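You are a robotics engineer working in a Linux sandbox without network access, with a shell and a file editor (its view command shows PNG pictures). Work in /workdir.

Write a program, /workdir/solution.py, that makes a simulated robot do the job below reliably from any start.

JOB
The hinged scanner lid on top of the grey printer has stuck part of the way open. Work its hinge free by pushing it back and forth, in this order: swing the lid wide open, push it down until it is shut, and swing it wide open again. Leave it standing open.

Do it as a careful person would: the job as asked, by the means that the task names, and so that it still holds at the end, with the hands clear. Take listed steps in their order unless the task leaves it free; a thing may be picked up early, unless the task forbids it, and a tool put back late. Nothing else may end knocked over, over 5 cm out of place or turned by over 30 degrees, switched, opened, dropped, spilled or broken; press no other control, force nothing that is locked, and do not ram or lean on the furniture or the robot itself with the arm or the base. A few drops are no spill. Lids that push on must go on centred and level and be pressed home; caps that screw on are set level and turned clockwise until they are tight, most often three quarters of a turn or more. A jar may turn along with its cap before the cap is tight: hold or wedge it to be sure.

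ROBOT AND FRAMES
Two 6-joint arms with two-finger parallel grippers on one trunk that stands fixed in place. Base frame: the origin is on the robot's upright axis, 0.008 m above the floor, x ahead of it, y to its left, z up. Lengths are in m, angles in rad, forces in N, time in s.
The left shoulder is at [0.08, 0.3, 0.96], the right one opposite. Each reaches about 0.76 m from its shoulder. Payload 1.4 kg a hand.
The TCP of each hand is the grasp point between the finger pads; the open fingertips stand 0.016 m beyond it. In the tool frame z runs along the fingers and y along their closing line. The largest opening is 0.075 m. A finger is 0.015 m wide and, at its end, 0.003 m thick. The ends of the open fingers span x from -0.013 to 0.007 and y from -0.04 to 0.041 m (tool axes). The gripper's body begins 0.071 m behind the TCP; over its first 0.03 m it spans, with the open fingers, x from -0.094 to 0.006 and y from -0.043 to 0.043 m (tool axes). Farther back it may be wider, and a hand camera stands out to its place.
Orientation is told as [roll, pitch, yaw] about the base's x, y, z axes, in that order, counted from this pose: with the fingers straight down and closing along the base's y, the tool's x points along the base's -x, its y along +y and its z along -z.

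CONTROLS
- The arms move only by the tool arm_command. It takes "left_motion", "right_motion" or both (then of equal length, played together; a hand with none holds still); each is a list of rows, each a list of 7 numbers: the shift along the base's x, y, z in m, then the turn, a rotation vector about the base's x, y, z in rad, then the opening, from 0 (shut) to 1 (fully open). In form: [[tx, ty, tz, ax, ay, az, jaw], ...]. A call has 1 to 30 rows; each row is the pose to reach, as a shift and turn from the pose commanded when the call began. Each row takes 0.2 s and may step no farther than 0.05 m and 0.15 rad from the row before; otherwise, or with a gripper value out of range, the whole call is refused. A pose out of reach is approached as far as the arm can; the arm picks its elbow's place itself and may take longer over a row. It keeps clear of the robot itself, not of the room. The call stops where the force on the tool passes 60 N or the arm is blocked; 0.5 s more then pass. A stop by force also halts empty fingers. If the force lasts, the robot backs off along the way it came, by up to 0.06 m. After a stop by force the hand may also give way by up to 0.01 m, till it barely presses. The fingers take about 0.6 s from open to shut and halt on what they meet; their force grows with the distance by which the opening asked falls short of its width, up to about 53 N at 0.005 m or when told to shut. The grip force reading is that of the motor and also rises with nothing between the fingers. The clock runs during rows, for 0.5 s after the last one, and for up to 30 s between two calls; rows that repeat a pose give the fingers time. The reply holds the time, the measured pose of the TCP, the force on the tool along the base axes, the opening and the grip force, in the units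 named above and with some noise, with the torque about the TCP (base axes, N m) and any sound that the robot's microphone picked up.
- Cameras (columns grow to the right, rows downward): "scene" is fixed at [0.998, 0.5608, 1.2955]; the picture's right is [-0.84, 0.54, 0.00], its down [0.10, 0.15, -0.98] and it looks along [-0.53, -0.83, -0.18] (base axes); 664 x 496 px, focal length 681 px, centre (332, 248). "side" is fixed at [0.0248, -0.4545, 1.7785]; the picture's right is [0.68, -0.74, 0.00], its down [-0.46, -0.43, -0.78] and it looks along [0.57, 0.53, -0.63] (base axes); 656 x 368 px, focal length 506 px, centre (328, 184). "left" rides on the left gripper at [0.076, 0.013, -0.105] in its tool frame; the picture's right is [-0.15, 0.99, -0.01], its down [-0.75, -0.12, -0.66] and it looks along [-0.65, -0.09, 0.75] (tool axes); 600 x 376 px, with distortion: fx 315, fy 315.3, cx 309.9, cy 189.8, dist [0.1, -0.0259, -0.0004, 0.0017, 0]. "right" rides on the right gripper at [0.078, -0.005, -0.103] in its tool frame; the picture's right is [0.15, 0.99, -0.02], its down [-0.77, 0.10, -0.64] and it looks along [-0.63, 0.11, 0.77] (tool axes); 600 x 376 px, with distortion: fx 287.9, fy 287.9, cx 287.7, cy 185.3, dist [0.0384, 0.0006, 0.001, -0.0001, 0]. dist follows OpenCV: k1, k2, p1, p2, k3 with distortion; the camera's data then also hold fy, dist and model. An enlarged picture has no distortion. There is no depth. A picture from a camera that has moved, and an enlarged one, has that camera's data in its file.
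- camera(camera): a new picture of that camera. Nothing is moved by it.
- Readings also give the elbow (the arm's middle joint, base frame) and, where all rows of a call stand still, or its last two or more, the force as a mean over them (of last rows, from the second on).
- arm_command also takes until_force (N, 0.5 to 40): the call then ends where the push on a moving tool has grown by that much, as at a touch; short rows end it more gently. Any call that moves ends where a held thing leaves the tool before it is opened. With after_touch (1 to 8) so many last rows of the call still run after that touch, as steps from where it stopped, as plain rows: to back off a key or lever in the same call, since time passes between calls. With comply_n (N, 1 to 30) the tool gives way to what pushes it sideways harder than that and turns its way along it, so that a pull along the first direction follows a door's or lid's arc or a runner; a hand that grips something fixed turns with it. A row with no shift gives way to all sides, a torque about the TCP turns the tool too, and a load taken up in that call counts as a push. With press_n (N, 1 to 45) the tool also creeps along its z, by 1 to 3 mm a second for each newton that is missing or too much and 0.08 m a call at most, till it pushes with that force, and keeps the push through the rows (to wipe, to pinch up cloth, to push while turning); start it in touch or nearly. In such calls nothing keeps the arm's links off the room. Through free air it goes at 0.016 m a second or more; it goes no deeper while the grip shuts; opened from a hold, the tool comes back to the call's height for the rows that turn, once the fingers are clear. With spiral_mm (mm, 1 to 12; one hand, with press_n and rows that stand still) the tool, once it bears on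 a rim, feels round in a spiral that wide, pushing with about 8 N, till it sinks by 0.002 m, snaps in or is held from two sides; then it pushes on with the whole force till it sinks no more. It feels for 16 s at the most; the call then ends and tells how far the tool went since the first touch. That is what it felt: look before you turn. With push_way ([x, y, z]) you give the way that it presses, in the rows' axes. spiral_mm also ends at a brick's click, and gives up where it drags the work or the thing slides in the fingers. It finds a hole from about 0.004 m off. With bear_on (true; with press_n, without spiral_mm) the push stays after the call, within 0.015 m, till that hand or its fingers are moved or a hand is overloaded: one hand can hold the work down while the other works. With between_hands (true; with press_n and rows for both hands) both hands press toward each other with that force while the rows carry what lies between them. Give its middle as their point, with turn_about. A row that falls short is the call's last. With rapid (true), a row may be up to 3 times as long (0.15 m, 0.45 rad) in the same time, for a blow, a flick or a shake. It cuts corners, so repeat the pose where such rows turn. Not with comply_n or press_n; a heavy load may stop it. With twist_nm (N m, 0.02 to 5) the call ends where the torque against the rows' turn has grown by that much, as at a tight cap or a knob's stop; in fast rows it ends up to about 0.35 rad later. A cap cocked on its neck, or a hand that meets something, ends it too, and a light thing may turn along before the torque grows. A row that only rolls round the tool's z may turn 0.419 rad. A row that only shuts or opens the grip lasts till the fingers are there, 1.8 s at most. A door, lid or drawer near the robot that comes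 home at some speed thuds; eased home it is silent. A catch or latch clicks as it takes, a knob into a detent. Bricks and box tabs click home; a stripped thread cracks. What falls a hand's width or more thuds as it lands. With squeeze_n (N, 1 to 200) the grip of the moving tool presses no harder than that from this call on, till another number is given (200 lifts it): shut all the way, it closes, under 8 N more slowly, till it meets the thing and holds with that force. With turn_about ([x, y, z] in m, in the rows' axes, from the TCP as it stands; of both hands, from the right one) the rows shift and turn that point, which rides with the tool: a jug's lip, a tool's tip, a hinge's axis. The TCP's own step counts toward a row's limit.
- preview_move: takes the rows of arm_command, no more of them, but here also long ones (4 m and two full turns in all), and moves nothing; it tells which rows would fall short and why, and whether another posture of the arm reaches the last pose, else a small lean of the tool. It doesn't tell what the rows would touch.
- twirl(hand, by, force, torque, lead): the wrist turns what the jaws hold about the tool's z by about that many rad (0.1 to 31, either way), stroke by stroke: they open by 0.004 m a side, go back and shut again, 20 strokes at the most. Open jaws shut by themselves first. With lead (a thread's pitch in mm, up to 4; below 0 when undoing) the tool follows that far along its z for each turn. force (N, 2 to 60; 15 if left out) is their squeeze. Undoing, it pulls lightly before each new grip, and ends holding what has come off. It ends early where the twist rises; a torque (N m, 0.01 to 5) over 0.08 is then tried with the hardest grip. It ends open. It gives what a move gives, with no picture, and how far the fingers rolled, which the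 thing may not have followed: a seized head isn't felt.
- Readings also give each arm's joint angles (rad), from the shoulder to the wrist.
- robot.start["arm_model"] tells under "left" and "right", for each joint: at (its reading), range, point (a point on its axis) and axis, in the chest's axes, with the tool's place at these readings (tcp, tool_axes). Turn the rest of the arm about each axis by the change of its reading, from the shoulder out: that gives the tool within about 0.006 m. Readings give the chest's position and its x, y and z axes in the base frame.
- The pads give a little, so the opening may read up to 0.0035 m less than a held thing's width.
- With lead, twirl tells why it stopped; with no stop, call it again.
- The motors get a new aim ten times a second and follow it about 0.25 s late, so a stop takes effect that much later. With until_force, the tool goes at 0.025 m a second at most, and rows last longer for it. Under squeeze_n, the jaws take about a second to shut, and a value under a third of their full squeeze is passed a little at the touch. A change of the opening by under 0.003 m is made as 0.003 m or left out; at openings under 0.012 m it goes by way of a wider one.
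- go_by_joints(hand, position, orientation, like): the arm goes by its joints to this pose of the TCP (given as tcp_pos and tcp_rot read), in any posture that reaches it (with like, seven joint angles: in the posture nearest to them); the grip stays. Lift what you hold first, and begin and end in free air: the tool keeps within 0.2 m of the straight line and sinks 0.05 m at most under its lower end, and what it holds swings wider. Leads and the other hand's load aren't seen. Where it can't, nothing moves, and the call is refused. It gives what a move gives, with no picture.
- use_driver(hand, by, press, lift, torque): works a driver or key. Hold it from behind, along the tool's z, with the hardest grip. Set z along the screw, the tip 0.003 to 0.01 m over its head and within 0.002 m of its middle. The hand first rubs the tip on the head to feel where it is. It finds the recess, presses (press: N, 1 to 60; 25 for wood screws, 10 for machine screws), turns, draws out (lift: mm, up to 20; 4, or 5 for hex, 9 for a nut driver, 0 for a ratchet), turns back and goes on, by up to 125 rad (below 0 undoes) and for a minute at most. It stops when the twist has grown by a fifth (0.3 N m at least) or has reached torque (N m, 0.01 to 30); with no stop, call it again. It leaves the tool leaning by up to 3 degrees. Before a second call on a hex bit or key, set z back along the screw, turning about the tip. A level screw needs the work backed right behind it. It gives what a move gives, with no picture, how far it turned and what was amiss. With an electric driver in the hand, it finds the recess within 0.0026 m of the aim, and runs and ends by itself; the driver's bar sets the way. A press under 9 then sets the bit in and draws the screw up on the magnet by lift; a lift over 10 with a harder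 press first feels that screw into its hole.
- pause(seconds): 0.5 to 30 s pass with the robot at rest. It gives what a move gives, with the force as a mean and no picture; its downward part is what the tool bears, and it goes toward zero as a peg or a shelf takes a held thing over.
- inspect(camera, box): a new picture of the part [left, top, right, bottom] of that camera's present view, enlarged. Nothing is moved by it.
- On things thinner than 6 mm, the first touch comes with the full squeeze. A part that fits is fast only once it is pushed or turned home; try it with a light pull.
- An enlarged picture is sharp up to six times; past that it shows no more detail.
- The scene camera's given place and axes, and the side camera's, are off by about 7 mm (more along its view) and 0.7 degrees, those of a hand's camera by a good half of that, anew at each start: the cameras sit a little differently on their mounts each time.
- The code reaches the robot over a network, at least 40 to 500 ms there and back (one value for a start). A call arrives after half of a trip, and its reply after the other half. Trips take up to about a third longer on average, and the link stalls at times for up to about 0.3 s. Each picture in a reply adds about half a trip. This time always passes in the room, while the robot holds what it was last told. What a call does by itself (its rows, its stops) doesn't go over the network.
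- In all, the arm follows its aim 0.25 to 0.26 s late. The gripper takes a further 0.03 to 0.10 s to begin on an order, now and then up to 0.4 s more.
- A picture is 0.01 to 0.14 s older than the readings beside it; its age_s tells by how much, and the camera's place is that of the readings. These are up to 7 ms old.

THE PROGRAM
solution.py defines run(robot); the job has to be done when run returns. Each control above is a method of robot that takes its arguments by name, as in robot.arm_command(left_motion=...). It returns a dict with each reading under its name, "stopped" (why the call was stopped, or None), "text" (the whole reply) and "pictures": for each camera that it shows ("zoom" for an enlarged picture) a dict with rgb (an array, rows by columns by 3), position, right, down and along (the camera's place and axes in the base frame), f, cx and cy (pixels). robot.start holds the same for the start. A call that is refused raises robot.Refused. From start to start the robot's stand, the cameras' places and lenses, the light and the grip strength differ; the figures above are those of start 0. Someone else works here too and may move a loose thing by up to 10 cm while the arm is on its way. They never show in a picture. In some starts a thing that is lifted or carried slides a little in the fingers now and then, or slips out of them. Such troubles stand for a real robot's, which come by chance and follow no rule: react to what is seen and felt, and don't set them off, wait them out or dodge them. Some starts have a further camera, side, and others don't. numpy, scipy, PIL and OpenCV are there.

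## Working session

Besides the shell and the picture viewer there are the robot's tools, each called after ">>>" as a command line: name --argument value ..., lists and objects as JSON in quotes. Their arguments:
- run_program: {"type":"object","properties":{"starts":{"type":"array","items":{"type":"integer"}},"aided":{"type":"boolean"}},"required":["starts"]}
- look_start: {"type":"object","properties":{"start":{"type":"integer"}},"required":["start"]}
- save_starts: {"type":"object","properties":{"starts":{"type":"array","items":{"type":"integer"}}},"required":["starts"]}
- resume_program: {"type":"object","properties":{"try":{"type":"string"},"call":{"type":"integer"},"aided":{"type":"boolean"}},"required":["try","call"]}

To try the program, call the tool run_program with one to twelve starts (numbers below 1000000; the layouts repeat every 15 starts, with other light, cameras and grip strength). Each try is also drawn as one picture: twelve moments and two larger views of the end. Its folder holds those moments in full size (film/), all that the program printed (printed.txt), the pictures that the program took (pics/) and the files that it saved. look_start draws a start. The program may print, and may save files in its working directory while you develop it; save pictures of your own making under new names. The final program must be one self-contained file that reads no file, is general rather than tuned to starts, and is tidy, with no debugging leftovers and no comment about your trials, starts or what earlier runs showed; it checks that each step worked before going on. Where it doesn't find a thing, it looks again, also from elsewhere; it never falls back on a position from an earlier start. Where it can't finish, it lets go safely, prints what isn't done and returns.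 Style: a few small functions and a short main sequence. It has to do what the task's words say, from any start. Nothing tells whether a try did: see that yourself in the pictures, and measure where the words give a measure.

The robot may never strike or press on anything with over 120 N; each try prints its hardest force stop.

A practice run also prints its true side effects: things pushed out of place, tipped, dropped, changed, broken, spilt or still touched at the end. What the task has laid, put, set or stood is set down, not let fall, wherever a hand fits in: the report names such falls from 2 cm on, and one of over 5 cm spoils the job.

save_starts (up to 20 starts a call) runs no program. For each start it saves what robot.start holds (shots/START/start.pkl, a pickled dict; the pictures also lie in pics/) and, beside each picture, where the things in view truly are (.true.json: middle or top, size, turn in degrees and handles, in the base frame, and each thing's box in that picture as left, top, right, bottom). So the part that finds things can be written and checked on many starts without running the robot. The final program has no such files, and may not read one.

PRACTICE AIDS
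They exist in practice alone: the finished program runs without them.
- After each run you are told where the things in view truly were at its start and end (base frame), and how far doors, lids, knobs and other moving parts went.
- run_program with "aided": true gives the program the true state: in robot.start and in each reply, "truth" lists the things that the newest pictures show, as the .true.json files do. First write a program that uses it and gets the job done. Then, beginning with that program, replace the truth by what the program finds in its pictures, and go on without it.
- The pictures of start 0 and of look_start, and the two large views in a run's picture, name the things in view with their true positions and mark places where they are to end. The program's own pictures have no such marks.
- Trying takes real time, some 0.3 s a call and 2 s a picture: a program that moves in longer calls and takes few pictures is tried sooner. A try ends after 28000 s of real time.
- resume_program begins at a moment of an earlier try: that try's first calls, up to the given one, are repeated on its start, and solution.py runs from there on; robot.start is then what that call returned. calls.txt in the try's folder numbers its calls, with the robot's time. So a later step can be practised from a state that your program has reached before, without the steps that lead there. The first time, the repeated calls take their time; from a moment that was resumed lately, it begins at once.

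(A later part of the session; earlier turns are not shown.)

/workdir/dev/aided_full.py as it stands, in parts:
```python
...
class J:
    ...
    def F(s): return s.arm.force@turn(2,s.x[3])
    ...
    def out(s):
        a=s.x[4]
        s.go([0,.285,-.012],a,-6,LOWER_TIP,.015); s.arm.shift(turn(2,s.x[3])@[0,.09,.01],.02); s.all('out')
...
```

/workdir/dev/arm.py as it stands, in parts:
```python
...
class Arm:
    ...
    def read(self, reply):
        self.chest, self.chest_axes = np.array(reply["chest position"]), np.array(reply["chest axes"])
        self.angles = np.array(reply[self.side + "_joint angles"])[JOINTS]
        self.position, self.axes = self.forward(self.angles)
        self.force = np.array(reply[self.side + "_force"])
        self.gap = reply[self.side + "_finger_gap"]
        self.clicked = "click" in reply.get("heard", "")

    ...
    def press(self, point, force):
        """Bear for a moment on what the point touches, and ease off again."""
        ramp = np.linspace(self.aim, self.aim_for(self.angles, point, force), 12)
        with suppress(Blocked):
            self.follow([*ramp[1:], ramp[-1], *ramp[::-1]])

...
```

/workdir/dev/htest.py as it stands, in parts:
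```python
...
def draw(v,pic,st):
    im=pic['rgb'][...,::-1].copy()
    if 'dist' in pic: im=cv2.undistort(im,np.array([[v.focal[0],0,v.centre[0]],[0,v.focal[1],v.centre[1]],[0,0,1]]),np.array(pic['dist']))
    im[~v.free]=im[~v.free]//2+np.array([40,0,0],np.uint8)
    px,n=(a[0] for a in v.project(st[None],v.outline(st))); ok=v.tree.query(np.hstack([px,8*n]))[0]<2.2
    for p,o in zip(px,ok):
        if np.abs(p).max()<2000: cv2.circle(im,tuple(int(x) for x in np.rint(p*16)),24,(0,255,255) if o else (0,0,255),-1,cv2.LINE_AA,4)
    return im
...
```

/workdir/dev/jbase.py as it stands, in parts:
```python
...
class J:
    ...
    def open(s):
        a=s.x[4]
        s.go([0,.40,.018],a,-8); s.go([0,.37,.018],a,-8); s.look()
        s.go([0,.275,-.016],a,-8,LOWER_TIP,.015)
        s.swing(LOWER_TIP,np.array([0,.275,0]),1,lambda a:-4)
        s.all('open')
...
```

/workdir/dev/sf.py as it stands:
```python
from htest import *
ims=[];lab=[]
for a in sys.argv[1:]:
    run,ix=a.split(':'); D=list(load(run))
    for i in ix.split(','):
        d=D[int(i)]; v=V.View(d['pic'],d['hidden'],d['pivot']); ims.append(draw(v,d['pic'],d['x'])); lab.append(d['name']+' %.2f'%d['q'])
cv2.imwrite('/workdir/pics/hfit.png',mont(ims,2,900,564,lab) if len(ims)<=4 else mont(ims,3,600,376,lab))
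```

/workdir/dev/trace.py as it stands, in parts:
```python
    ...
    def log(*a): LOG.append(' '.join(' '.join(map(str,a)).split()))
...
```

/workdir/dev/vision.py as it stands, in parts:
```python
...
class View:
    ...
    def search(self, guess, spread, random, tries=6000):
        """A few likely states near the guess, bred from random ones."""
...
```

View /workdir/pics/hfit.png

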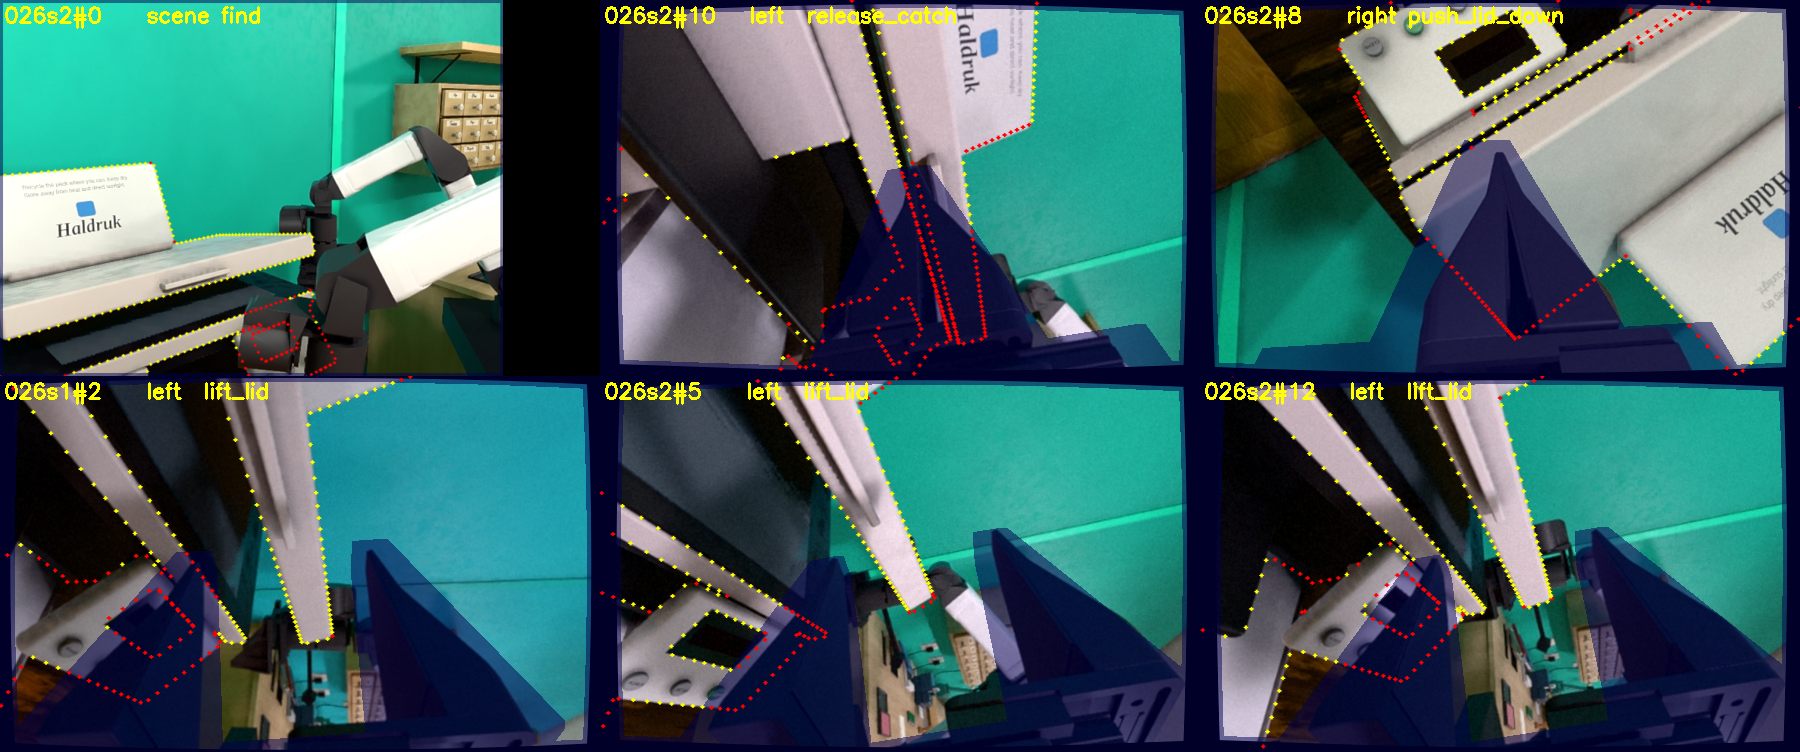

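```bash
cd /workdir && cat dev/vision.py dev/arm.py dev/job.py dev/trace.py > solution.py && python3 -c "import solution" && cat > dev/ls3.py <<'EOF'
import sys,re,glob
for d in sorted(glob.glob('/workdir/runs/%s*'%sys.argv[1])):
    L=open(d+'/log.txt').read().splitlines(); out=[]; q=[]; blk=[]
    nums=lambda l:[float(x) for x in re.findall(r'-?\d+\.?\d*',l[l.index('['):])]
    for l in L:
        if l.startswith('== fit'):
            q.append(float(l.split(' q ')[1].split()[0]))
            if 'REJ' in l: out.append('REJ(%s %s %.2f)'%(l.split()[2],l.split()[3],q.pop()))
            elif 'survey' in l: out.append('[%s|%s]'%(re.search(r'lid (\S+)',l)[1],(re.search(r'disp (\d+)',l) or [0,''])[1]))
        elif l.startswith('!!'): out.append('FORCESTOP' if 'limit' in l else 'BLK')
        elif l.startswith('=='):
            n=l.split()[1]; sw=[x for x in blk if 'swing' in x and 'relax' not in x]; cr=[nums(x) for x in blk if 'creep' in x]
            if n=='lift_lid':
                N=[nums(x) for x in sw]; F=[float(re.search(r'swing:([\d.]+)',x)[1]) for x in sw]
                out.append('lift(%g r%.0f%s)'%(max([f for f,a,b in zip(F[1:],N,N[1:]) if b[4]-a[4]>1]+[0]),N[-1][3]*1000,'' if 'True' in l else ' SLID') if N else 'lift(MET)')
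            elif n=='draw_forward': out.append('draw(%.0f)'%-min(nums(x)[6] for x in blk))
            elif n=='release_catch': out.append('rel(%.0f)'%(cr[-1][1]*1000))
            else:
                p=[x for x in blk if 'press:' in x]; out.append('press(%s r%.0f%s)'%(re.search(r'press:(\d+)',p[-1])[1],nums(p[-1])[3]*1000,'' if any('CLICK' in x for x in blk) else ' NOCLICK') if p else 'down')
            blk=[]
        else: blk.append(l)
    print(d.split('start')[-1],'q%.2f'%min(q[1:] or [0]),' '.join(out),open(d+'/printed.txt').read().strip()[:200] if glob.glob(d+'/printed.txt') else '')
EOF
python3 dev/ls3.py 026
```

```text
1 q0.77 [11.6|] lift(13.5 r272) [20.9|0] draw(22) [20.8|46] lift(13.5 r294) [33.9|49] press(45 r290) [-0.3|45] rel(303) [7.7|47] lift(15 r288) [33.9|50] 
2 q0.63 [11.7|] BLK lift(13.5 r280) [20.8|0] draw(29) [20.7|47] BLK lift(13.5 r297) [32.5|49] press(25 r288) [-7.3|51] rel(315) [8.1|44] BLK lift(13.5 r288) [32.8|44] 
```

>>> run_program --starts '[100,101,102,103,104,105,108,109,110,111]'

```text
start 100: the program ran to its end; ended at 455 s after 241 calls; force stops 0; side effects: none; picture: runs/027_start100/film.png
truly, at the start (base frame, m): printer scanner lid middle [0.797, -0.041, 1.032], turned to 10.8 degrees (shut 0.0, open 36.0); printer clean button middle [0.458, -0.082, 0.873], slid to -0.0 (shut 0.0, open 0.003); printer copy button middle [0.483, -0.051, 0.873], slid to -0.0 (shut 0.0, open 0.003); printer scan button middle [0.51, -0.015, 0.873], slid to -0.0 (shut 0.0, open 0.003); paper stack middle [0.63, 0.011, 0.754], turned -128.0 degrees; dresser top right drawer middle [0.555, -0.073, 0.599], slid to 0.0 (shut 0.0, open 0.304); printer paper tray middle [0.639, 0.004, 0.742], slid to 0.0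 (shut 0.0, open 0.17); shredder mode dial middle [0.483, 0.389, 0.47], turned to 0.0 degrees (shut 0.0, open 120.0)
truly, at the end (base frame, m): printer scanner lid middle [0.789, -0.038, 1.076], turned to 32.9 degrees (shut 0.0, open 36.0); printer clean button middle [0.425, -0.081, 0.873], slid to -0.0 (shut 0.0, open 0.003); printer copy button middle [0.448, -0.048, 0.873], slid to -0.0 (shut 0.0, open 0.003); printer power button middle [0.499, 0.026, 0.873], slid to -0.0 (shut 0.0, open 0.003); paper stack middle [0.59, 0.023, 0.754], turned -125.0 degrees; dresser top right drawer middle [0.555, -0.073, 0.599], slid to 0.0 (shut 0.0, open 0.304); printer paper tray middle [0.599, 0.017, 0.742], slid to 0.0019 (shut 0.0, open 0.17)
truly, parts that move: printer scanner lid turns from 0 (shut) to 36 (open) degrees: 10.8 at the start, -0 to 32.9 on the way, 32.9 at the end; printer clean button slides from 0 (shut) to 3 (open) mm: -0 at the start, -0 to -0 on the way, -0 at the end; printer copy button slides from 0 (shut) to 3 (open) mm: -0 at the start, -0 to -0 on the way, -0 at the end; printer scan button slides from 0 (shut) to 3 (open) mm: -0 at the start, -0 to -0 on the way, -0 at the end; dresser top right drawer slides from 0 (shut) to 304 (open) mm: 0 at the start, 0 to 0 on the way, 0 at the end; printer paper tray slides from 0 (shut) to 170 (open) mm: 0 at the start, 0 to 1.9 on the way, 1.9 at the end; shredder mode dial turns from 0 (shut) to 120 (open) degrees: 0 at the start, 0 to 0 on the way, 0 at the end; dresser top left drawer slides from 0 (shut) to 304 (open) mm: 0 at the start, 0 to 0 on the way, 0 at the end

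start 101: the program ran to its end; ended at 558 s after 287 calls; force stops 0; side effects: none; picture: runs/027_start101/film.png
truly, at the start (base frame, m): printer scanner lid middle [0.775, -0.149, 1.017], turned to 12.0 degrees (shut 0.0, open 36.0); printer power button middle [0.524, -0.059, 0.856], slid to -0.0 (shut 0.0, open 0.003); dresser top right drawer middle [0.531, -0.153, 0.582], slid to 0.0 (shut 0.0, open 0.304); paper stack middle [0.615, -0.078, 0.737], turned -134.0 degrees; printer paper tray middle [0.622, -0.086, 0.725], slid to 0.0 (shut 0.0, open 0.17); shredder mode dial middle [0.509, 0.314, 0.453], turned to 0.0 degrees (shut 0.0, open 120.0)
truly, at the end (base frame, m): printer scanner lid middle [0.765, -0.146, 1.062], turned to 34.9 degrees (shut 0.0, open 36.0); printer clean button middle [0.397, -0.129, 0.856], slid to -0.0 (shut 0.0, open 0.003); printer copy button middle [0.424, -0.1, 0.856], slid to -0.0 (shut 0.0, open 0.003); printer scan button middle [0.455, -0.068, 0.856], slid to -0.0 (shut 0.0, open 0.003); printer power button middle [0.486, -0.035, 0.856], slid to -0.0 (shut 0.0, open 0.003); paper stack middle [0.578, -0.053, 0.737], turned -134.0 degrees; printer paper tray middle [0.585, -0.06, 0.725], slid to 0.0 (shut 0.0, open 0.17); dresser top right drawer middle [0.531, -0.153, 0.582], slid to 0.0 (shut 0.0, open 0.304)
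truly, parts that move: printer scanner lid turns from 0 (shut) to 36 (open) degrees: 12 at the start, -0 to 34.9 on the way, 34.9 at the end; printer power button slides from 0 (shut) to 3 (open) mm: -0 at the start, -0 to -0 on the way, -0 at the end; dresser top right drawer slides from 0 (shut) to 304 (open) mm: 0 at the start, 0 to 0 on the way, 0 at the end; printer paper tray slides from 0 (shut) to 170 (open) mm: 0 at the start, 0 to 0 on the way, 0 at the end; shredder mode dial turns from 0 (shut) to 120 (open) degrees: 0 at the start, 0 to 0 on the way, 0 at the end; printer copy button slides from 0 (shut) to 3 (open) mm: -0 at the start, -0 to -0 on the way, -0 at the end; printer scan button slides from 0 (shut) to 3 (open) mm: -0 at the start, -0 to -0 on the way, -0 at the end; dresser top left drawer slides from 0 (shut) to 304 (open) mm: 0 at the start, 0 to 0 on the way, 0 at the end

start 102: the program ran to its end; ended at 405 s after 242 calls; force stops 0; side effects: none; picture: runs/027_start102/film.png
truly, at the start (base frame, m): printer scanner lid middle [0.772, -0.087, 1.03], turned to 13.0 degrees (shut 0.0, open 36.0); printer clean button middle [0.429, -0.106, 0.866], slid to -0.0 (shut 0.0, open 0.003); printer copy button middle [0.456, -0.076, 0.866], slid to -0.0 (shut 0.0, open 0.003); printer power button middle [0.516, -0.009, 0.866], slid to -0.0 (shut 0.0, open 0.003); paper stack middle [0.607, -0.024, 0.747], turned -132.0 degrees; dresser top right drawer middle [0.527, -0.103, 0.592], slid to -0.0 (shut 0.0, open 0.304); printer paper tray middle [0.616, -0.031, 0.735], slid to 0.0 (shut 0.0, open 0.17); shredder mode dial middle [0.483, 0.363, 0.463], turned to 0.0 degrees (shut 0.0, open 120.0)
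truly, at the end (base frame, m): printer scanner lid middle [0.763, -0.082, 1.071], turned to 34.3 degrees (shut 0.0, open 36.0); dresser top right drawer middle [0.527, -0.103, 0.592], slid to -0.0 (shut 0.0, open 0.304); paper stack middle [0.571, -0.003, 0.747], turned -130.0 degrees; printer paper tray middle [0.579, -0.01, 0.735], slid to 0.0 (shut 0.0, open 0.17)
truly, parts that move: printer scanner lid turns from 0 (shut) to 36 (open) degrees: 13 at the start, -0 to 34.6 on the way, 34.3 at the end; printer clean button slides from 0 (shut) to 3 (open) mm: -0 at the start, -0 to -0 on the way, -0 at the end; printer copy button slides from 0 (shut) to 3 (open) mm: -0 at the start, -0 to -0 on the way, -0 at the end; printer power button slides from 0 (shut) to 3 (open) mm: -0 at the start, -0 to -0 on the way, -0 at the end; dresser top right drawer slides from 0 (shut) to 304 (open) mm: -0 at the start, -0 to -0 on the way, -0 at the end; printer paper tray slides from 0 (shut) to 170 (open) mm: 0 at the start, 0 to 0 on the way, 0 at the end; shredder mode dial turns from 0 (shut) to 120 (open) degrees: 0 at the start, 0 to 0 on the way, 0 at the end; dresser top left drawer slides from 0 (shut) to 304 (open) mm: 0 at the start, 0 to 0 on the way, 0 at the end

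start 103: the program ran to its end; ended at 476 s after 261 calls; force stops 0; side effects: none; picture: runs/027_start103/film.png
truly, at the start (base frame, m): printer scanner lid middle [0.768, -0.027, 1.017], turned to 10.8 degrees (shut 0.0, open 36.0); printer clean button middle [0.43, -0.076, 0.858], slid to -0.0 (shut 0.0, open 0.003); printer copy button middle [0.454, -0.044, 0.858], slid to -0.0 (shut 0.0, open 0.003); printer power button middle [0.508, 0.028, 0.858], slid to -0.0 (shut 0.0, open 0.003); printer scan button middle [0.481, -0.008, 0.858], slid to -0.0 (shut 0.0, open 0.003); paper stack middle [0.601, 0.021, 0.739], turned -127.0 degrees; printer paper tray middle [0.609, 0.014, 0.727], slid to 0.0 (shut 0.0, open 0.17); dresser top right drawer middle [0.528, -0.065, 0.584], slid to 0.0 (shut 0.0, open 0.304); shredder mode dial middle [0.444, 0.396, 0.455], turned to 0.0 degrees (shut 0.0, open 120.0)
truly, at the end (base frame, m): printer scanner lid middle [0.761, -0.025, 1.062], turned to 33.7 degrees (shut 0.0, open 36.0); printer clean button middle [0.396, -0.058, 0.858], slid to -0.0 (shut 0.0, open 0.003); printer copy button middle [0.42, -0.026, 0.858], slid to -0.0 (shut 0.0, open 0.003); printer scan button middle [0.446, 0.01, 0.858], slid to -0.0 (shut 0.0, open 0.003); printer power button middle [0.473, 0.047, 0.858], slid to -0.0 (shut 0.0, open 0.003); dresser top right drawer middle [0.528, -0.065, 0.584], slid to 0.0 (shut 0.0, open 0.304); paper stack middle [0.565, 0.041, 0.739], turned -126.0 degrees; printer paper tray middle [0.574, 0.035, 0.727], slid to 0.0001 (shut 0.0, open 0.17)
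truly, parts that move: printer scanner lid turns from 0 (shut) to 36 (open) degrees: 10.8 at the start, -0 to 34.4 on the way, 33.7 at the end; printer clean button slides from 0 (shut) to 3 (open) mm: -0 at the start, -0 to -0 on the way, -0 at the end; printer copy button slides from 0 (shut) to 3 (open) mm: -0 at the start, -0 to -0 on the way, -0 at the end; printer power button slides from 0 (shut) to 3 (open) mm: -0 at the start, -0 to -0 on the way, -0 at the end; printer scan button slides from 0 (shut) to 3 (open) mm: -0 at the start, -0 to -0 on the way, -0 at the end; printer paper tray slides from 0 (shut) to 170 (open) mm: 0 at the start, 0 to 0.1 on the way, 0.1 at the end; dresser top right drawer slides from 0 (shut) to 304 (open) mm: 0 at the start, 0 to 0 on the way, 0 at the end; shredder mode dial turns from 0 (shut) to 120 (open) degrees: 0 at the start, 0 to 0 on the way, 0 at the end

start 104: the program ran to its end; ended at 409 s after 258 calls; force stops 0; side effects: none; picture: runs/027_start104/film.png
truly, at the start (base frame, m): printer scanner lid middle [0.79, -0.014, 1.022], turned to 12.0 degrees (shut 0.0, open 36.0); printer clean button middle [0.45, -0.06, 0.86], slid to -0.0 (shut 0.0, open 0.003); printer copy button middle [0.475, -0.028, 0.86], slid to -0.0 (shut 0.0, open 0.003); paper stack middle [0.621, 0.036, 0.741], turned -127.0 degrees; printer paper tray middle [0.63, 0.03, 0.73], slid to 0.0 (shut 0.0, open 0.17); dresser top right drawer middle [0.548, -0.049, 0.586], slid to 0.0 (shut 0.0, open 0.304); shredder mode dial middle [0.467, 0.412, 0.457], turned to 0.0 degrees (shut 0.0, open 120.0)
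truly, at the end (base frame, m): printer scanner lid middle [0.778, -0.011, 1.067], turned to 34.8 degrees (shut 0.0, open 36.0); printer clean button middle [0.411, -0.039, 0.86], slid to -0.0 (shut 0.0, open 0.003); printer copy button middle [0.435, -0.007, 0.86], slid to -0.0 (shut 0.0, open 0.003); printer scan button middle [0.462, 0.029, 0.86], slid to -0.0 (shut 0.0, open 0.003); printer power button middle [0.489, 0.065, 0.86], slid to -0.0 (shut 0.0, open 0.003); dresser top right drawer middle [0.548, -0.049, 0.586], slid to 0.0 (shut 0.0, open 0.304); paper stack middle [0.581, 0.059, 0.741], turned -127.0 degrees; printer paper tray middle [0.589, 0.053, 0.73], slid to 0.0011 (shut 0.0, open 0.17)
truly, parts that move: printer scanner lid turns from 0 (shut) to 36 (open) degrees: 12 at the start, -0 to 35.1 on the way, 34.8 at the end; printer clean button slides from 0 (shut) to 3 (open) mm: -0 at the start, -0 to -0 on the way, -0 at the end; printer copy button slides from 0 (shut) to 3 (open) mm: -0 at the start, -0 to -0 on the way, -0 at the end; printer paper tray slides from 0 (shut) to 170 (open) mm: 0 at the start, 0 to 1.1 on the way, 1.1 at the end; dresser top right drawer slides from 0 (shut) to 304 (open) mm: 0 at the start, 0 to 0 on the way, 0 at the end; shredder mode dial turns from 0 (shut) to 120 (open) degrees: 0 at the start, 0 to 0 on the way, 0 at the end; dresser top left drawer slides from 0 (shut) to 304 (open) mm: 0 at the start, 0 to 0 on the way, 0 at the end; printer power button slides from 0 (shut) to 3 (open) mm: -0 at the start, -0 to -0 on the way, -0 at the end

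start 105: the program ran to its end; ended at 435 s after 271 calls; force stops 0; side effects: none; picture: runs/027_start105/film.png
truly, at the start (base frame, m): printer scanner lid middle [0.783, -0.135, 1.017], turned to 12.0 degrees (shut 0.0, open 36.0); printer copy button middle [0.471, -0.089, 0.856], slid to -0.0 (shut 0.0, open 0.003); printer scan button middle [0.504, -0.059, 0.856], slid to -0.0 (shut 0.0, open 0.003); printer power button middle [0.538, -0.029, 0.856], slid to -0.0 (shut 0.0, open 0.003); dresser top right drawer middle [0.539, -0.124, 0.582], slid to 0.0 (shut 0.0, open 0.304); paper stack middle [0.627, -0.054, 0.737], turned -138.0 degrees; printer paper tray middle [0.634, -0.062, 0.725], slid to 0.0 (shut 0.0, open 0.17)
truly, at the end (base frame, m): printer scanner lid middle [0.772, -0.131, 1.06], turned to 33.2 degrees (shut 0.0, open 36.0); printer clean button middle [0.407, -0.11, 0.856], slid to -0.0 (shut 0.0, open 0.003); printer copy button middle [0.435, -0.082, 0.856], slid to -0.0 (shut 0.0, open 0.003); printer scan button middle [0.466, -0.05, 0.856], slid to -0.0 (shut 0.0, open 0.003); printer power button middle [0.498, -0.018, 0.856], slid to -0.0 (shut 0.0, open 0.003); paper stack middle [0.589, -0.037, 0.737], turned -135.0 degrees; printer paper tray middle [0.597, -0.045, 0.725], slid to 0.0 (shut 0.0, open 0.17); dresser top right drawer middle [0.539, -0.124, 0.582], slid to 0.0 (shut 0.0, open 0.304)
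truly, parts that move: printer scanner lid turns from 0 (shut) to 36 (open) degrees: 12 at the start, 0 to 33.4 on the way, 33.2 at the end; printer copy button slides from 0 (shut) to 3 (open) mm: -0 at the start, -0 to -0 on the way, -0 at the end; printer scan button slides from 0 (shut) to 3 (open) mm: -0 at the start, -0 to -0 on the way, -0 at the end; printer power button slides from 0 (shut) to 3 (open) mm: -0 at the start, -0 to -0 on the way, -0 at the end; dresser top right drawer slides from 0 (shut) to 304 (open) mm: 0 at the start, 0 to 0 on the way, 0 at the end; printer paper tray slides from 0 (shut) to 170 (open) mm: 0 at the start, 0 to 0 on the way, 0 at the end; dresser top left drawer slides from 0 (shut) to 304 (open) mm: 0 at the start, 0 to 0 on the way, 0 at the end; dresser middle drawer slides from 0 (shut) to 304 (open) mm: 0 at the start, 0 to 0 on the way, 0 at the end

start 108: the program ran to its end; ended at 402 s after 244 calls; force stops 0; side effects: none; picture: runs/027_start108/film.png
truly, at the start (base frame, m): printer scanner lid middle [0.803, -0.052, 1.031], turned to 10.8 degrees (shut 0.0, open 36.0); printer clean button middle [0.464, -0.096, 0.872], slid to -0.0 (shut 0.0, open 0.003); printer copy button middle [0.488, -0.064, 0.872], slid to -0.0 (shut 0.0, open 0.003); printer scan button middle [0.516, -0.029, 0.872], slid to -0.0 (shut 0.0, open 0.003); printer power button middle [0.544, 0.007, 0.872], slid to -0.0 (shut 0.0, open 0.003); dresser top right drawer middle [0.561, -0.086, 0.598], slid to 0.0 (shut 0.0, open 0.304); paper stack middle [0.636, -0.001, 0.754], turned -128.0 degrees; printer paper tray middle [0.645, -0.008, 0.742], slid to 0.0 (shut 0.0, open 0.17); shredder mode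 dial middle [0.486, 0.376, 0.469], turned to 0.0 degrees (shut 0.0, open 120.0)
truly, at the end (base frame, m): printer scanner lid middle [0.796, -0.049, 1.076], turned to 33.3 degrees (shut 0.0, open 36.0); printer clean button middle [0.432, -0.089, 0.872], slid to -0.0 (shut 0.0, open 0.003); printer copy button middle [0.455, -0.056, 0.872], slid to -0.0 (shut 0.0, open 0.003); printer scan button middle [0.481, -0.019, 0.872], slid to -0.0 (shut 0.0, open 0.003); printer power button middle [0.507, 0.018, 0.872], slid to -0.0 (shut 0.0, open 0.003); dresser top right drawer middle [0.561, -0.086, 0.598], slid to 0.0 (shut 0.0, open 0.304); paper stack middle [0.599, 0.014, 0.754], turned -125.0 degrees; printer paper tray middle [0.608, 0.007, 0.742], slid to 0.0001 (shut 0.0, open 0.17)
truly, parts that move: printer scanner lid turns from 0 (shut) to 36 (open) degrees: 10.8 at the start, -0 to 33.7 on the way, 33.3 at the end; printer clean button slides from 0 (shut) to 3 (open) mm: -0 at the start, -0 to -0 on the way, -0 at the end; printer copy button slides from 0 (shut) to 3 (open) mm: -0 at the start, -0 to -0 on the way, -0 at the end; printer scan button slides from 0 (shut) to 3 (open) mm: -0 at the start, -0 to -0 on the way, -0 at the end; printer power button slides from 0 (shut) to 3 (open) mm: -0 at the start, -0 to -0 on the way, -0 at the end; dresser top right drawer slides from 0 (shut) to 304 (open) mm: 0 at the start, 0 to 0 on the way, 0 at the end; printer paper tray slides from 0 (shut) to 170 (open) mm: 0 at the start, 0 to 0.1 on the way, 0.1 at the end; shredder mode dial turns from 0 (shut) to 120 (open) degrees: 0 at the start, 0 to 0 on the way, 0 at the end

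start 109: the program ran to its end; ended at 398 s after 255 calls; force stops 0; side effects: none; picture: runs/027_start109/film.png
truly, at the start (base frame, m): printer scanner lid middle [0.79, -0.125, 1.02], turned to 12.0 degrees (shut 0.0, open 36.0); printer clean button middle [0.448, -0.122, 0.859], slid to -0.0 (shut 0.0, open 0.003); printer copy button middle [0.476, -0.094, 0.859], slid to -0.0 (shut 0.0, open 0.003); printer scan button middle [0.508, -0.062, 0.859], slid to -0.0 (shut 0.0, open 0.003); printer power button middle [0.54, -0.031, 0.859], slid to -0.0 (shut 0.0, open 0.003); dresser top right drawer middle [0.546, -0.126, 0.585], slid to 0.0 (shut 0.0, open 0.304); paper stack middle [0.631, -0.051, 0.74], turned -135.0 degrees; printer paper tray middle [0.639, -0.059, 0.728], slid to 0.0 (shut 0.0, open 0.17)
truly, at the end (base frame, m): printer scanner lid middle [0.779, -0.122, 1.065], turned to 34.9 degrees (shut 0.0, open 36.0); printer clean button middle [0.412, -0.099, 0.859], slid to -0.0 (shut 0.0, open 0.003); printer copy button middle [0.44, -0.07, 0.859], slid to -0.0 (shut 0.0, open 0.003); printer scan button middle [0.471, -0.039, 0.859], slid to -0.0 (shut 0.0, open 0.003); printer power button middle [0.503, -0.007, 0.859], slid to -0.0 (shut 0.0, open 0.003); dresser top right drawer middle [0.546, -0.126, 0.585], slid to 0.0 (shut 0.0, open 0.304); paper stack middle [0.593, -0.025, 0.74], turned -135.0 degrees; printer paper tray middle [0.6, -0.032, 0.728], slid to 0.0019 (shut 0.0, open 0.17)
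truly, parts that move: printer scanner lid turns from 0 (shut) to 36 (open) degrees: 12 at the start, -0 to 34.9 on the way, 34.9 at the end; printer clean button slides from 0 (shut) to 3 (open) mm: -0 at the start, -0 to -0 on the way, -0 at the end; printer copy button slides from 0 (shut) to 3 (open) mm: -0 at the start, -0 to -0 on the way, -0 at the end; printer scan button slides from 0 (shut) to 3 (open) mm: -0 at the start, -0 to -0 on the way, -0 at the end; printer power button slides from 0 (shut) to 3 (open) mm: -0 at the start, -0 to -0 on the way, -0 at the end; dresser top right drawer slides from 0 (shut) to 304 (open) mm: 0 at the start, 0 to 0 on the way, 0 at the end; printer paper tray slides from 0 (shut) to 170 (open) mm: 0 at the start, 0 to 1.9 on the way, 1.9 at the end; dresser top left drawer slides from 0 (shut) to 304 (open) mm: 0 at the start, 0 to 0 on the way, 0 at the end

start 110: the program ran to its end; ended at 739 s after 317 calls; force stops 0; side effects: none; picture: runs/027_start110/film.png
truly, at the start (base frame, m): printer scanner lid middle [0.792, -0.183, 1.032], turned to 13.3 degrees (shut 0.0, open 36.0); printer scan button middle [0.509, -0.118, 0.868], slid to -0.0 (shut 0.0, open 0.003); dresser top right drawer middle [0.546, -0.181, 0.594], slid to 0.0 (shut 0.0, open 0.304); paper stack middle [0.632, -0.108, 0.749], turned -136.0 degrees; printer paper tray middle [0.64, -0.116, 0.737], slid to 0.0 (shut 0.0, open 0.17); shredder mode dial middle [0.536, 0.287, 0.465], turned to 0.0 degrees (shut 0.0, open 120.0)
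truly, at the end (base frame, m): printer scanner lid middle [0.781, -0.179, 1.074], turned to 34.5 degrees (shut 0.0, open 36.0); printer clean button middle [0.414, -0.152, 0.868], slid to -0.0 (shut 0.0, open 0.003); printer copy button middle [0.442, -0.124, 0.868], slid to -0.0 (shut 0.0, open 0.003); printer scan button middle [0.474, -0.092, 0.868], slid to -0.0 (shut 0.0, open 0.003); printer power button middle [0.506, -0.061, 0.868], slid to -0.0 (shut 0.0, open 0.003); paper stack middle [0.597, -0.081, 0.749], turned -135.0 degrees; printer paper tray middle [0.605, -0.089, 0.737], slid to 0.0 (shut 0.0, open 0.17); dresser top right drawer middle [0.546, -0.181, 0.594], slid to 0.0 (shut 0.0, open 0.304)
truly, parts that move: printer scanner lid turns from 0 (shut) to 36 (open) degrees: 13.3 at the start, -0 to 35.1 on the way, 34.5 at the end; printer scan button slides from 0 (shut) to 3 (open) mm: -0 at the start, -0 to -0 on the way, -0 at the end; dresser top right drawer slides from 0 (shut) to 304 (open) mm: 0 at the start, 0 to 0 on the way, 0 at the end; printer paper tray slides from 0 (shut) to 170 (open) mm: 0 at the start, 0 to 0 on the way, 0 at the end; shredder mode dial turns from 0 (shut) to 120 (open) degrees: 0 at the start, 0 to 0 on the way, 0 at the end; printer power button slides from 0 (shut) to 3 (open) mm: -0 at the start, -0 to -0 on the way, -0 at the end; dresser top left drawer slides from 0 (shut) to 304 (open) mm: 0 at the start, 0 to 0 on the way, 0 at the end; dresser middle drawer slides from 0 (shut) to 304 (open) mm: 0 at the start, 0 to 0 on the way, 0 at the end

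start 111: the program ran to its end; ended at 394 s after 244 calls; force stops 0; side effects: none; picture: runs/027_start111/film.png
truly, at the start (base frame, m): printer scanner lid middle [0.798, 0.036, 1.022], turned to 11.0 degrees (shut 0.0, open 36.0); printer power button middle [0.538, 0.09, 0.862], slid to -0.0 (shut 0.0, open 0.003); printer scan button middle [0.511, 0.054, 0.862], slid to -0.0 (shut 0.0, open 0.003); printer clean button middle [0.46, -0.014, 0.862], slid to -0.0 (shut 0.0, open 0.003); printer copy button middle [0.484, 0.018, 0.862], slid to -0.0 (shut 0.0, open 0.003); paper stack middle [0.63, 0.084, 0.744], turned -127.0 degrees; printer paper tray middle [0.639, 0.077, 0.732], slid to 0.0 (shut 0.0, open 0.17)
truly, at the end (base frame, m): printer scanner lid middle [0.788, 0.039, 1.064], turned to 32.0 degrees (shut 0.0, open 36.0); printer clean button middle [0.424, 0.012, 0.862], slid to -0.0 (shut 0.0, open 0.003); printer copy button middle [0.448, 0.044, 0.862], slid to -0.0 (shut 0.0, open 0.003); printer scan button middle [0.476, 0.08, 0.862], slid to -0.0 (shut 0.0, open 0.003); printer power button middle [0.503, 0.115, 0.862], slid to -0.0 (shut 0.0, open 0.003)
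truly, parts that move: printer scanner lid turns from 0 (shut) to 36 (open) degrees: 11 at the start, -0 to 34.7 on the way, 32 at the end; printer power button slides from 0 (shut) to 3 (open) mm: -0 at the start, -0 to -0 on the way, -0 at the end; printer scan button slides from 0 (shut) to 3 (open) mm: -0 at the start, -0 to -0 on the way, -0 at the end; printer clean button slides from 0 (shut) to 3 (open) mm: -0 at the start, -0 to -0 on the way, -0 at the end; printer copy button slides from 0 (shut) to 3 (open) mm: -0 at the start, -0 to -0 on the way, -0 at the end; printer paper tray slides from 0 (shut) to 170 (open) mm: 0 at the start, 0 to 0 on the way, 0 at the end; dresser top left drawer slides from 0 (shut) to 304 (open) mm: 0 at the start, 0 to 0 on the way, 0 at the end; dresser top right drawer slides from 0 (shut) to 304 (open) mm: 0 at the start, 0 to 0 on the way, 0 at the end
```

```bash
cd /workdir && python3 dev/ls3.py 027; ls runs/027_start100
```

```text
100 q0.71 [10.7|] lift(12 r278) [21.4|0] draw(34) [21.0|48] lift(12 r285) [32.3|50] press(15 r288) [0.0|43] rel(293) [8.2|45] lift(13.5 r292) [32.2|48] 
101 q0.72 [12.0|] lift(12 r278) [21.3|0] draw(24) [21.0|46] lift(12 r279) [34.1|48] press(50 r286) [0.0|45] rel(303) [8.1|46] BLK lift(13.5 r268) [11.4|46] lift(13.5 r296) [34.1|49] 
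102 q0.72 [13.0|] lift(13.5 r268) [21.3|0] draw(27) [21.1|49] lift(13.5 r290) [34.0|50] press(15 r286) [0.0|47] rel(293) [9.3|46] lift(13.5 r285) [33.7|47] 
103 q0.63 [10.7|] lift(13.5 r270) [21.2|1] draw(32) [21.0|44] lift(13.5 r276) [33.9|45] press(50 r286) [0.0|41] rel(304) [7.9|41] lift(15 r270) [33.3|43] 
104 q0.76 [12.0|] lift(12 r271) [21.3|0] draw(22) [21.0|47] lift(13.5 r274) [34.4|49] press(15 r288) [0.0|43] rel(300) [8.2|44] lift(13.5 r274) [34.1|46] 
105 q0.75 [11.9|] lift(13.5 r277) [21.2|0] draw(35) [21.0|50] lift(12 r296 SLID) [32.8|51] lift(0 r278) [32.8|50] press(20 r289) [0.0|45] rel(297) [11.5|46] lift(13.5 r293) [32.6|48] 
108 q0.70 [10.7|] lift(13.5 r272) [21.2|0] draw(26) [20.9|50] lift(13.5 r293) [33.1|50] press(15 r288) [0.0|46] rel(291) [8.7|44] lift(13.5 r288) [32.7|46] 
109 q0.76 [12.1|] lift(12 r271) [21.4|0] draw(19) [21.1|46] lift(12 r277) [34.3|48] press(15 r288) [0.0|44] rel(294) [8.1|44] lift(13.5 r272) [34.2|47] 
110 q0.68 REJ(0 scene 0.51) [13.1|] BLK lift(12 r283) [21.1|0] draw(17) [20.9|46] lift(12 r298 SLID) [32.2|49] REJ(8 left 0.56) REJ(9 left 0.56) BLK lift(10.5 r282) [34.0|48] press(50 r285) [0.0|44] rel(299) [7.8|44] lift(15 r303 SLID) [33.6|45] BLK lift(0 r279) [33.5|47] 
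111 q0.76 [11.0|] lift(15 r269) [21.4|0] draw(17) [21.1|46] lift(13.5 r276) [34.2|47] press(15 r287) [0.0|44] rel(294) [8.6|39] lift(15 r273) [31.6|41] 
calls.txt
data.pkl
film
film.png
log.txt
pics
printed.txt
solution.py
```

```bash
cd /workdir && grep "release_catch" runs/027_start111/log.txt | tail -16 | cut -d' ' -f3- | cut -c1-80; grep -B7 BLOCKED runs/027_start101/log.txt | cut -d/ -f2-| cut -c1-100; grep -B2 BLOCKED runs/027_start110/log.txt | cut -d/ -f2- | cut -c1-100; grep "press:" runs/027_start103/log.txt | cut -d/ -f2-; python3 dev/sf.py 027_start110:0,8,9,10 027_start103:2,12
```

```text
[ 0.101 0.303 -0.011] r 0.303 a -2.1 [-2. 4. 3.] lag 0.006 gap 0.000
[ 0.1 0.3 -0.014] r 0.300 a -2.7 [-1. 1. 0.] lag 0.005 gap 0.000
[ 0.1 0.298 -0.013] r 0.298 a -2.5 [-3. 3. 3.] lag 0.005 gap 0.000
[ 0.1 0.295 -0.014] r 0.296 a -2.6 [-2. 3. 1.] lag 0.004 gap 0.000
[ 0.1 0.294 -0.012] r 0.294 a -2.4 [-4. 5. 2.] lag 0.005 gap 0.000
[ 0.1 0.294 -0.012] r 0.294 a -2.2 [-3. 7. 3.] lag 0.008 gap 0.000
[ 0.101 0.294 -0.012] r 0.294 a -2.4 [-9. 18. 5.] lag 0.010 gap 0.000
[ 0.1 0.294 -0.011] r 0.294 a -2.1 [-6. 12. 2.] lag 0.011 gap 0.010
[ 0.1 0.293 -0.006] r 0.293 a -1.2 [-6. 11. 3.] lag 0.015 gap 0.022
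[0.1 0.293 0.001] r 0.293 a 0.2 [-5. 12. 4.] lag 0.020 gap 0.036
[0.099 0.294 0.009] r 0.294 a 1.7 [-6. 12. 3.] lag 0.027 gap 0.055
[0.101 0.29 0.017] r 0.291 a 3.3 [-3. 7. 3.] lag 0.034 gap 0.074
[0.103 0.292 0.019] r 0.292 a 3.7 [-1. 1. -0.] lag 0.004 gap 0.075
[0.103 0.292 0.018] r 0.292 a 3.6 [ 0. -0. 0.] lag 0.003 gap 0.060
[0.103 0.369 0.01 ] r 0.369 a 1.5 [ 2. -2. -2.] lag 0.007 gap 0.060
(-0.013,) -> None
swing:6.0 [0.002 0.264 0.038] r 0.267 a 8.2 [-1. 4. -8.] lag 0.084 gap 0.075
swing:7.5 [0.002 0.264 0.038] r 0.266 a 8.3 [-1. 3. -9.] lag 0.105 gap 0.075
swing:9.0 [0.003 0.264 0.04 ] r 0.267 a 8.6 [-0. 5. -9.] lag 0.124 gap 0.075
swing:10.5 [0.003 0.264 0.04 ] r 0.267 a 8.7 [ -2. 8. -12.] lag 0.145 gap 0.075
swing:12.0 [0.002 0.263 0.044] r 0.267 a 9.4 [ -1. 5. -12.] lag 0.162 gap 0.075
swing:12.0 [0.003 0.263 0.045] r 0.267 a 9.7 [ -1. 7. -13.] lag 0.164 gap 0.075
swing:13.5 [0.002 0.262 0.053] r 0.267 a 11.3 [ -2. 6. -15.] lag 0.178 gap 0.075
!! BLOCKED stopped in row 2 (left hand): the arm was blocked (hand on something outside); the comman
swing:13.5 [0.002 0.26 0.107] r 0.282 a 22.4 [ 1. 0. -12.] lag 0.200 gap 0.075
swing:15.0 [0.002 0.261 0.11 ] r 0.283 a 22.8 [ 10. -23. -8.] lag 0.220 gap 0.075
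!! BLOCKED stopped in row 4 (left hand): the arm was blocked (hand on something outside); the comman
--
swing:13.5 [0.001 0.23 0.168] r 0.285 a 36.1 [ -0. 5. -11.] lag 0.185 gap 0.075
swing:15.0 [0.001 0.23 0.169] r 0.285 a 36.2 [ 0. 6. -13.] lag 0.206 gap 0.075
!! BLOCKED stopped in row 4 (left hand): the arm was blocked (hand on something outside); the comman
--
swing:13.5 [-0. 0.234 0.161] r 0.284 a 34.5 [ 2. 1. -9.] lag 0.196 gap 0.075
swing:15.0 [0. 0.233 0.163] r 0.284 a 35.0 [ -2. 9. -13.] lag 0.210 gap 0.075
!! BLOCKED stopped in row 4 (left hand): the arm was blocked (hand on something outside); the comman
press:15 [-0.23 0.283 0.034] r 0.285 a 6.8 [ 3. -2. 2.] lag 0.001 gap 0.000
press:20 [-0.231 0.285 0.032] r 0.287 a 6.4 [ 0. -1. 1.] lag 0.002 gap 0.000
press:25 [-0.231 0.284 0.033] r 0.286 a 6.5 [-6. 5. -4.] lag 0.001 gap 0.000
press:30 [-0.231 0.284 0.033] r 0.286 a 6.6 [-3. 3. -3.] lag 0.001 gap 0.000
press:35 [-0.231 0.283 0.032] r 0.285 a 6.5 [-6. 6. -4.] lag 0.002 gap 0.000
press:40 [-0.231 0.285 0.033] r 0.286 a 6.5 [-2. 1. -2.] lag 0.002 gap 0.000
press:45 [-0.232 0.283 0.032] r 0.285 a 6.5 [ 3. -2. 2.] lag 0.002 gap 0.000
press:50 [-0.231 0.284 0.033] r 0.286 a 6.7 [ 2. -2. 2.] lag 0.001 gap 0.000
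```

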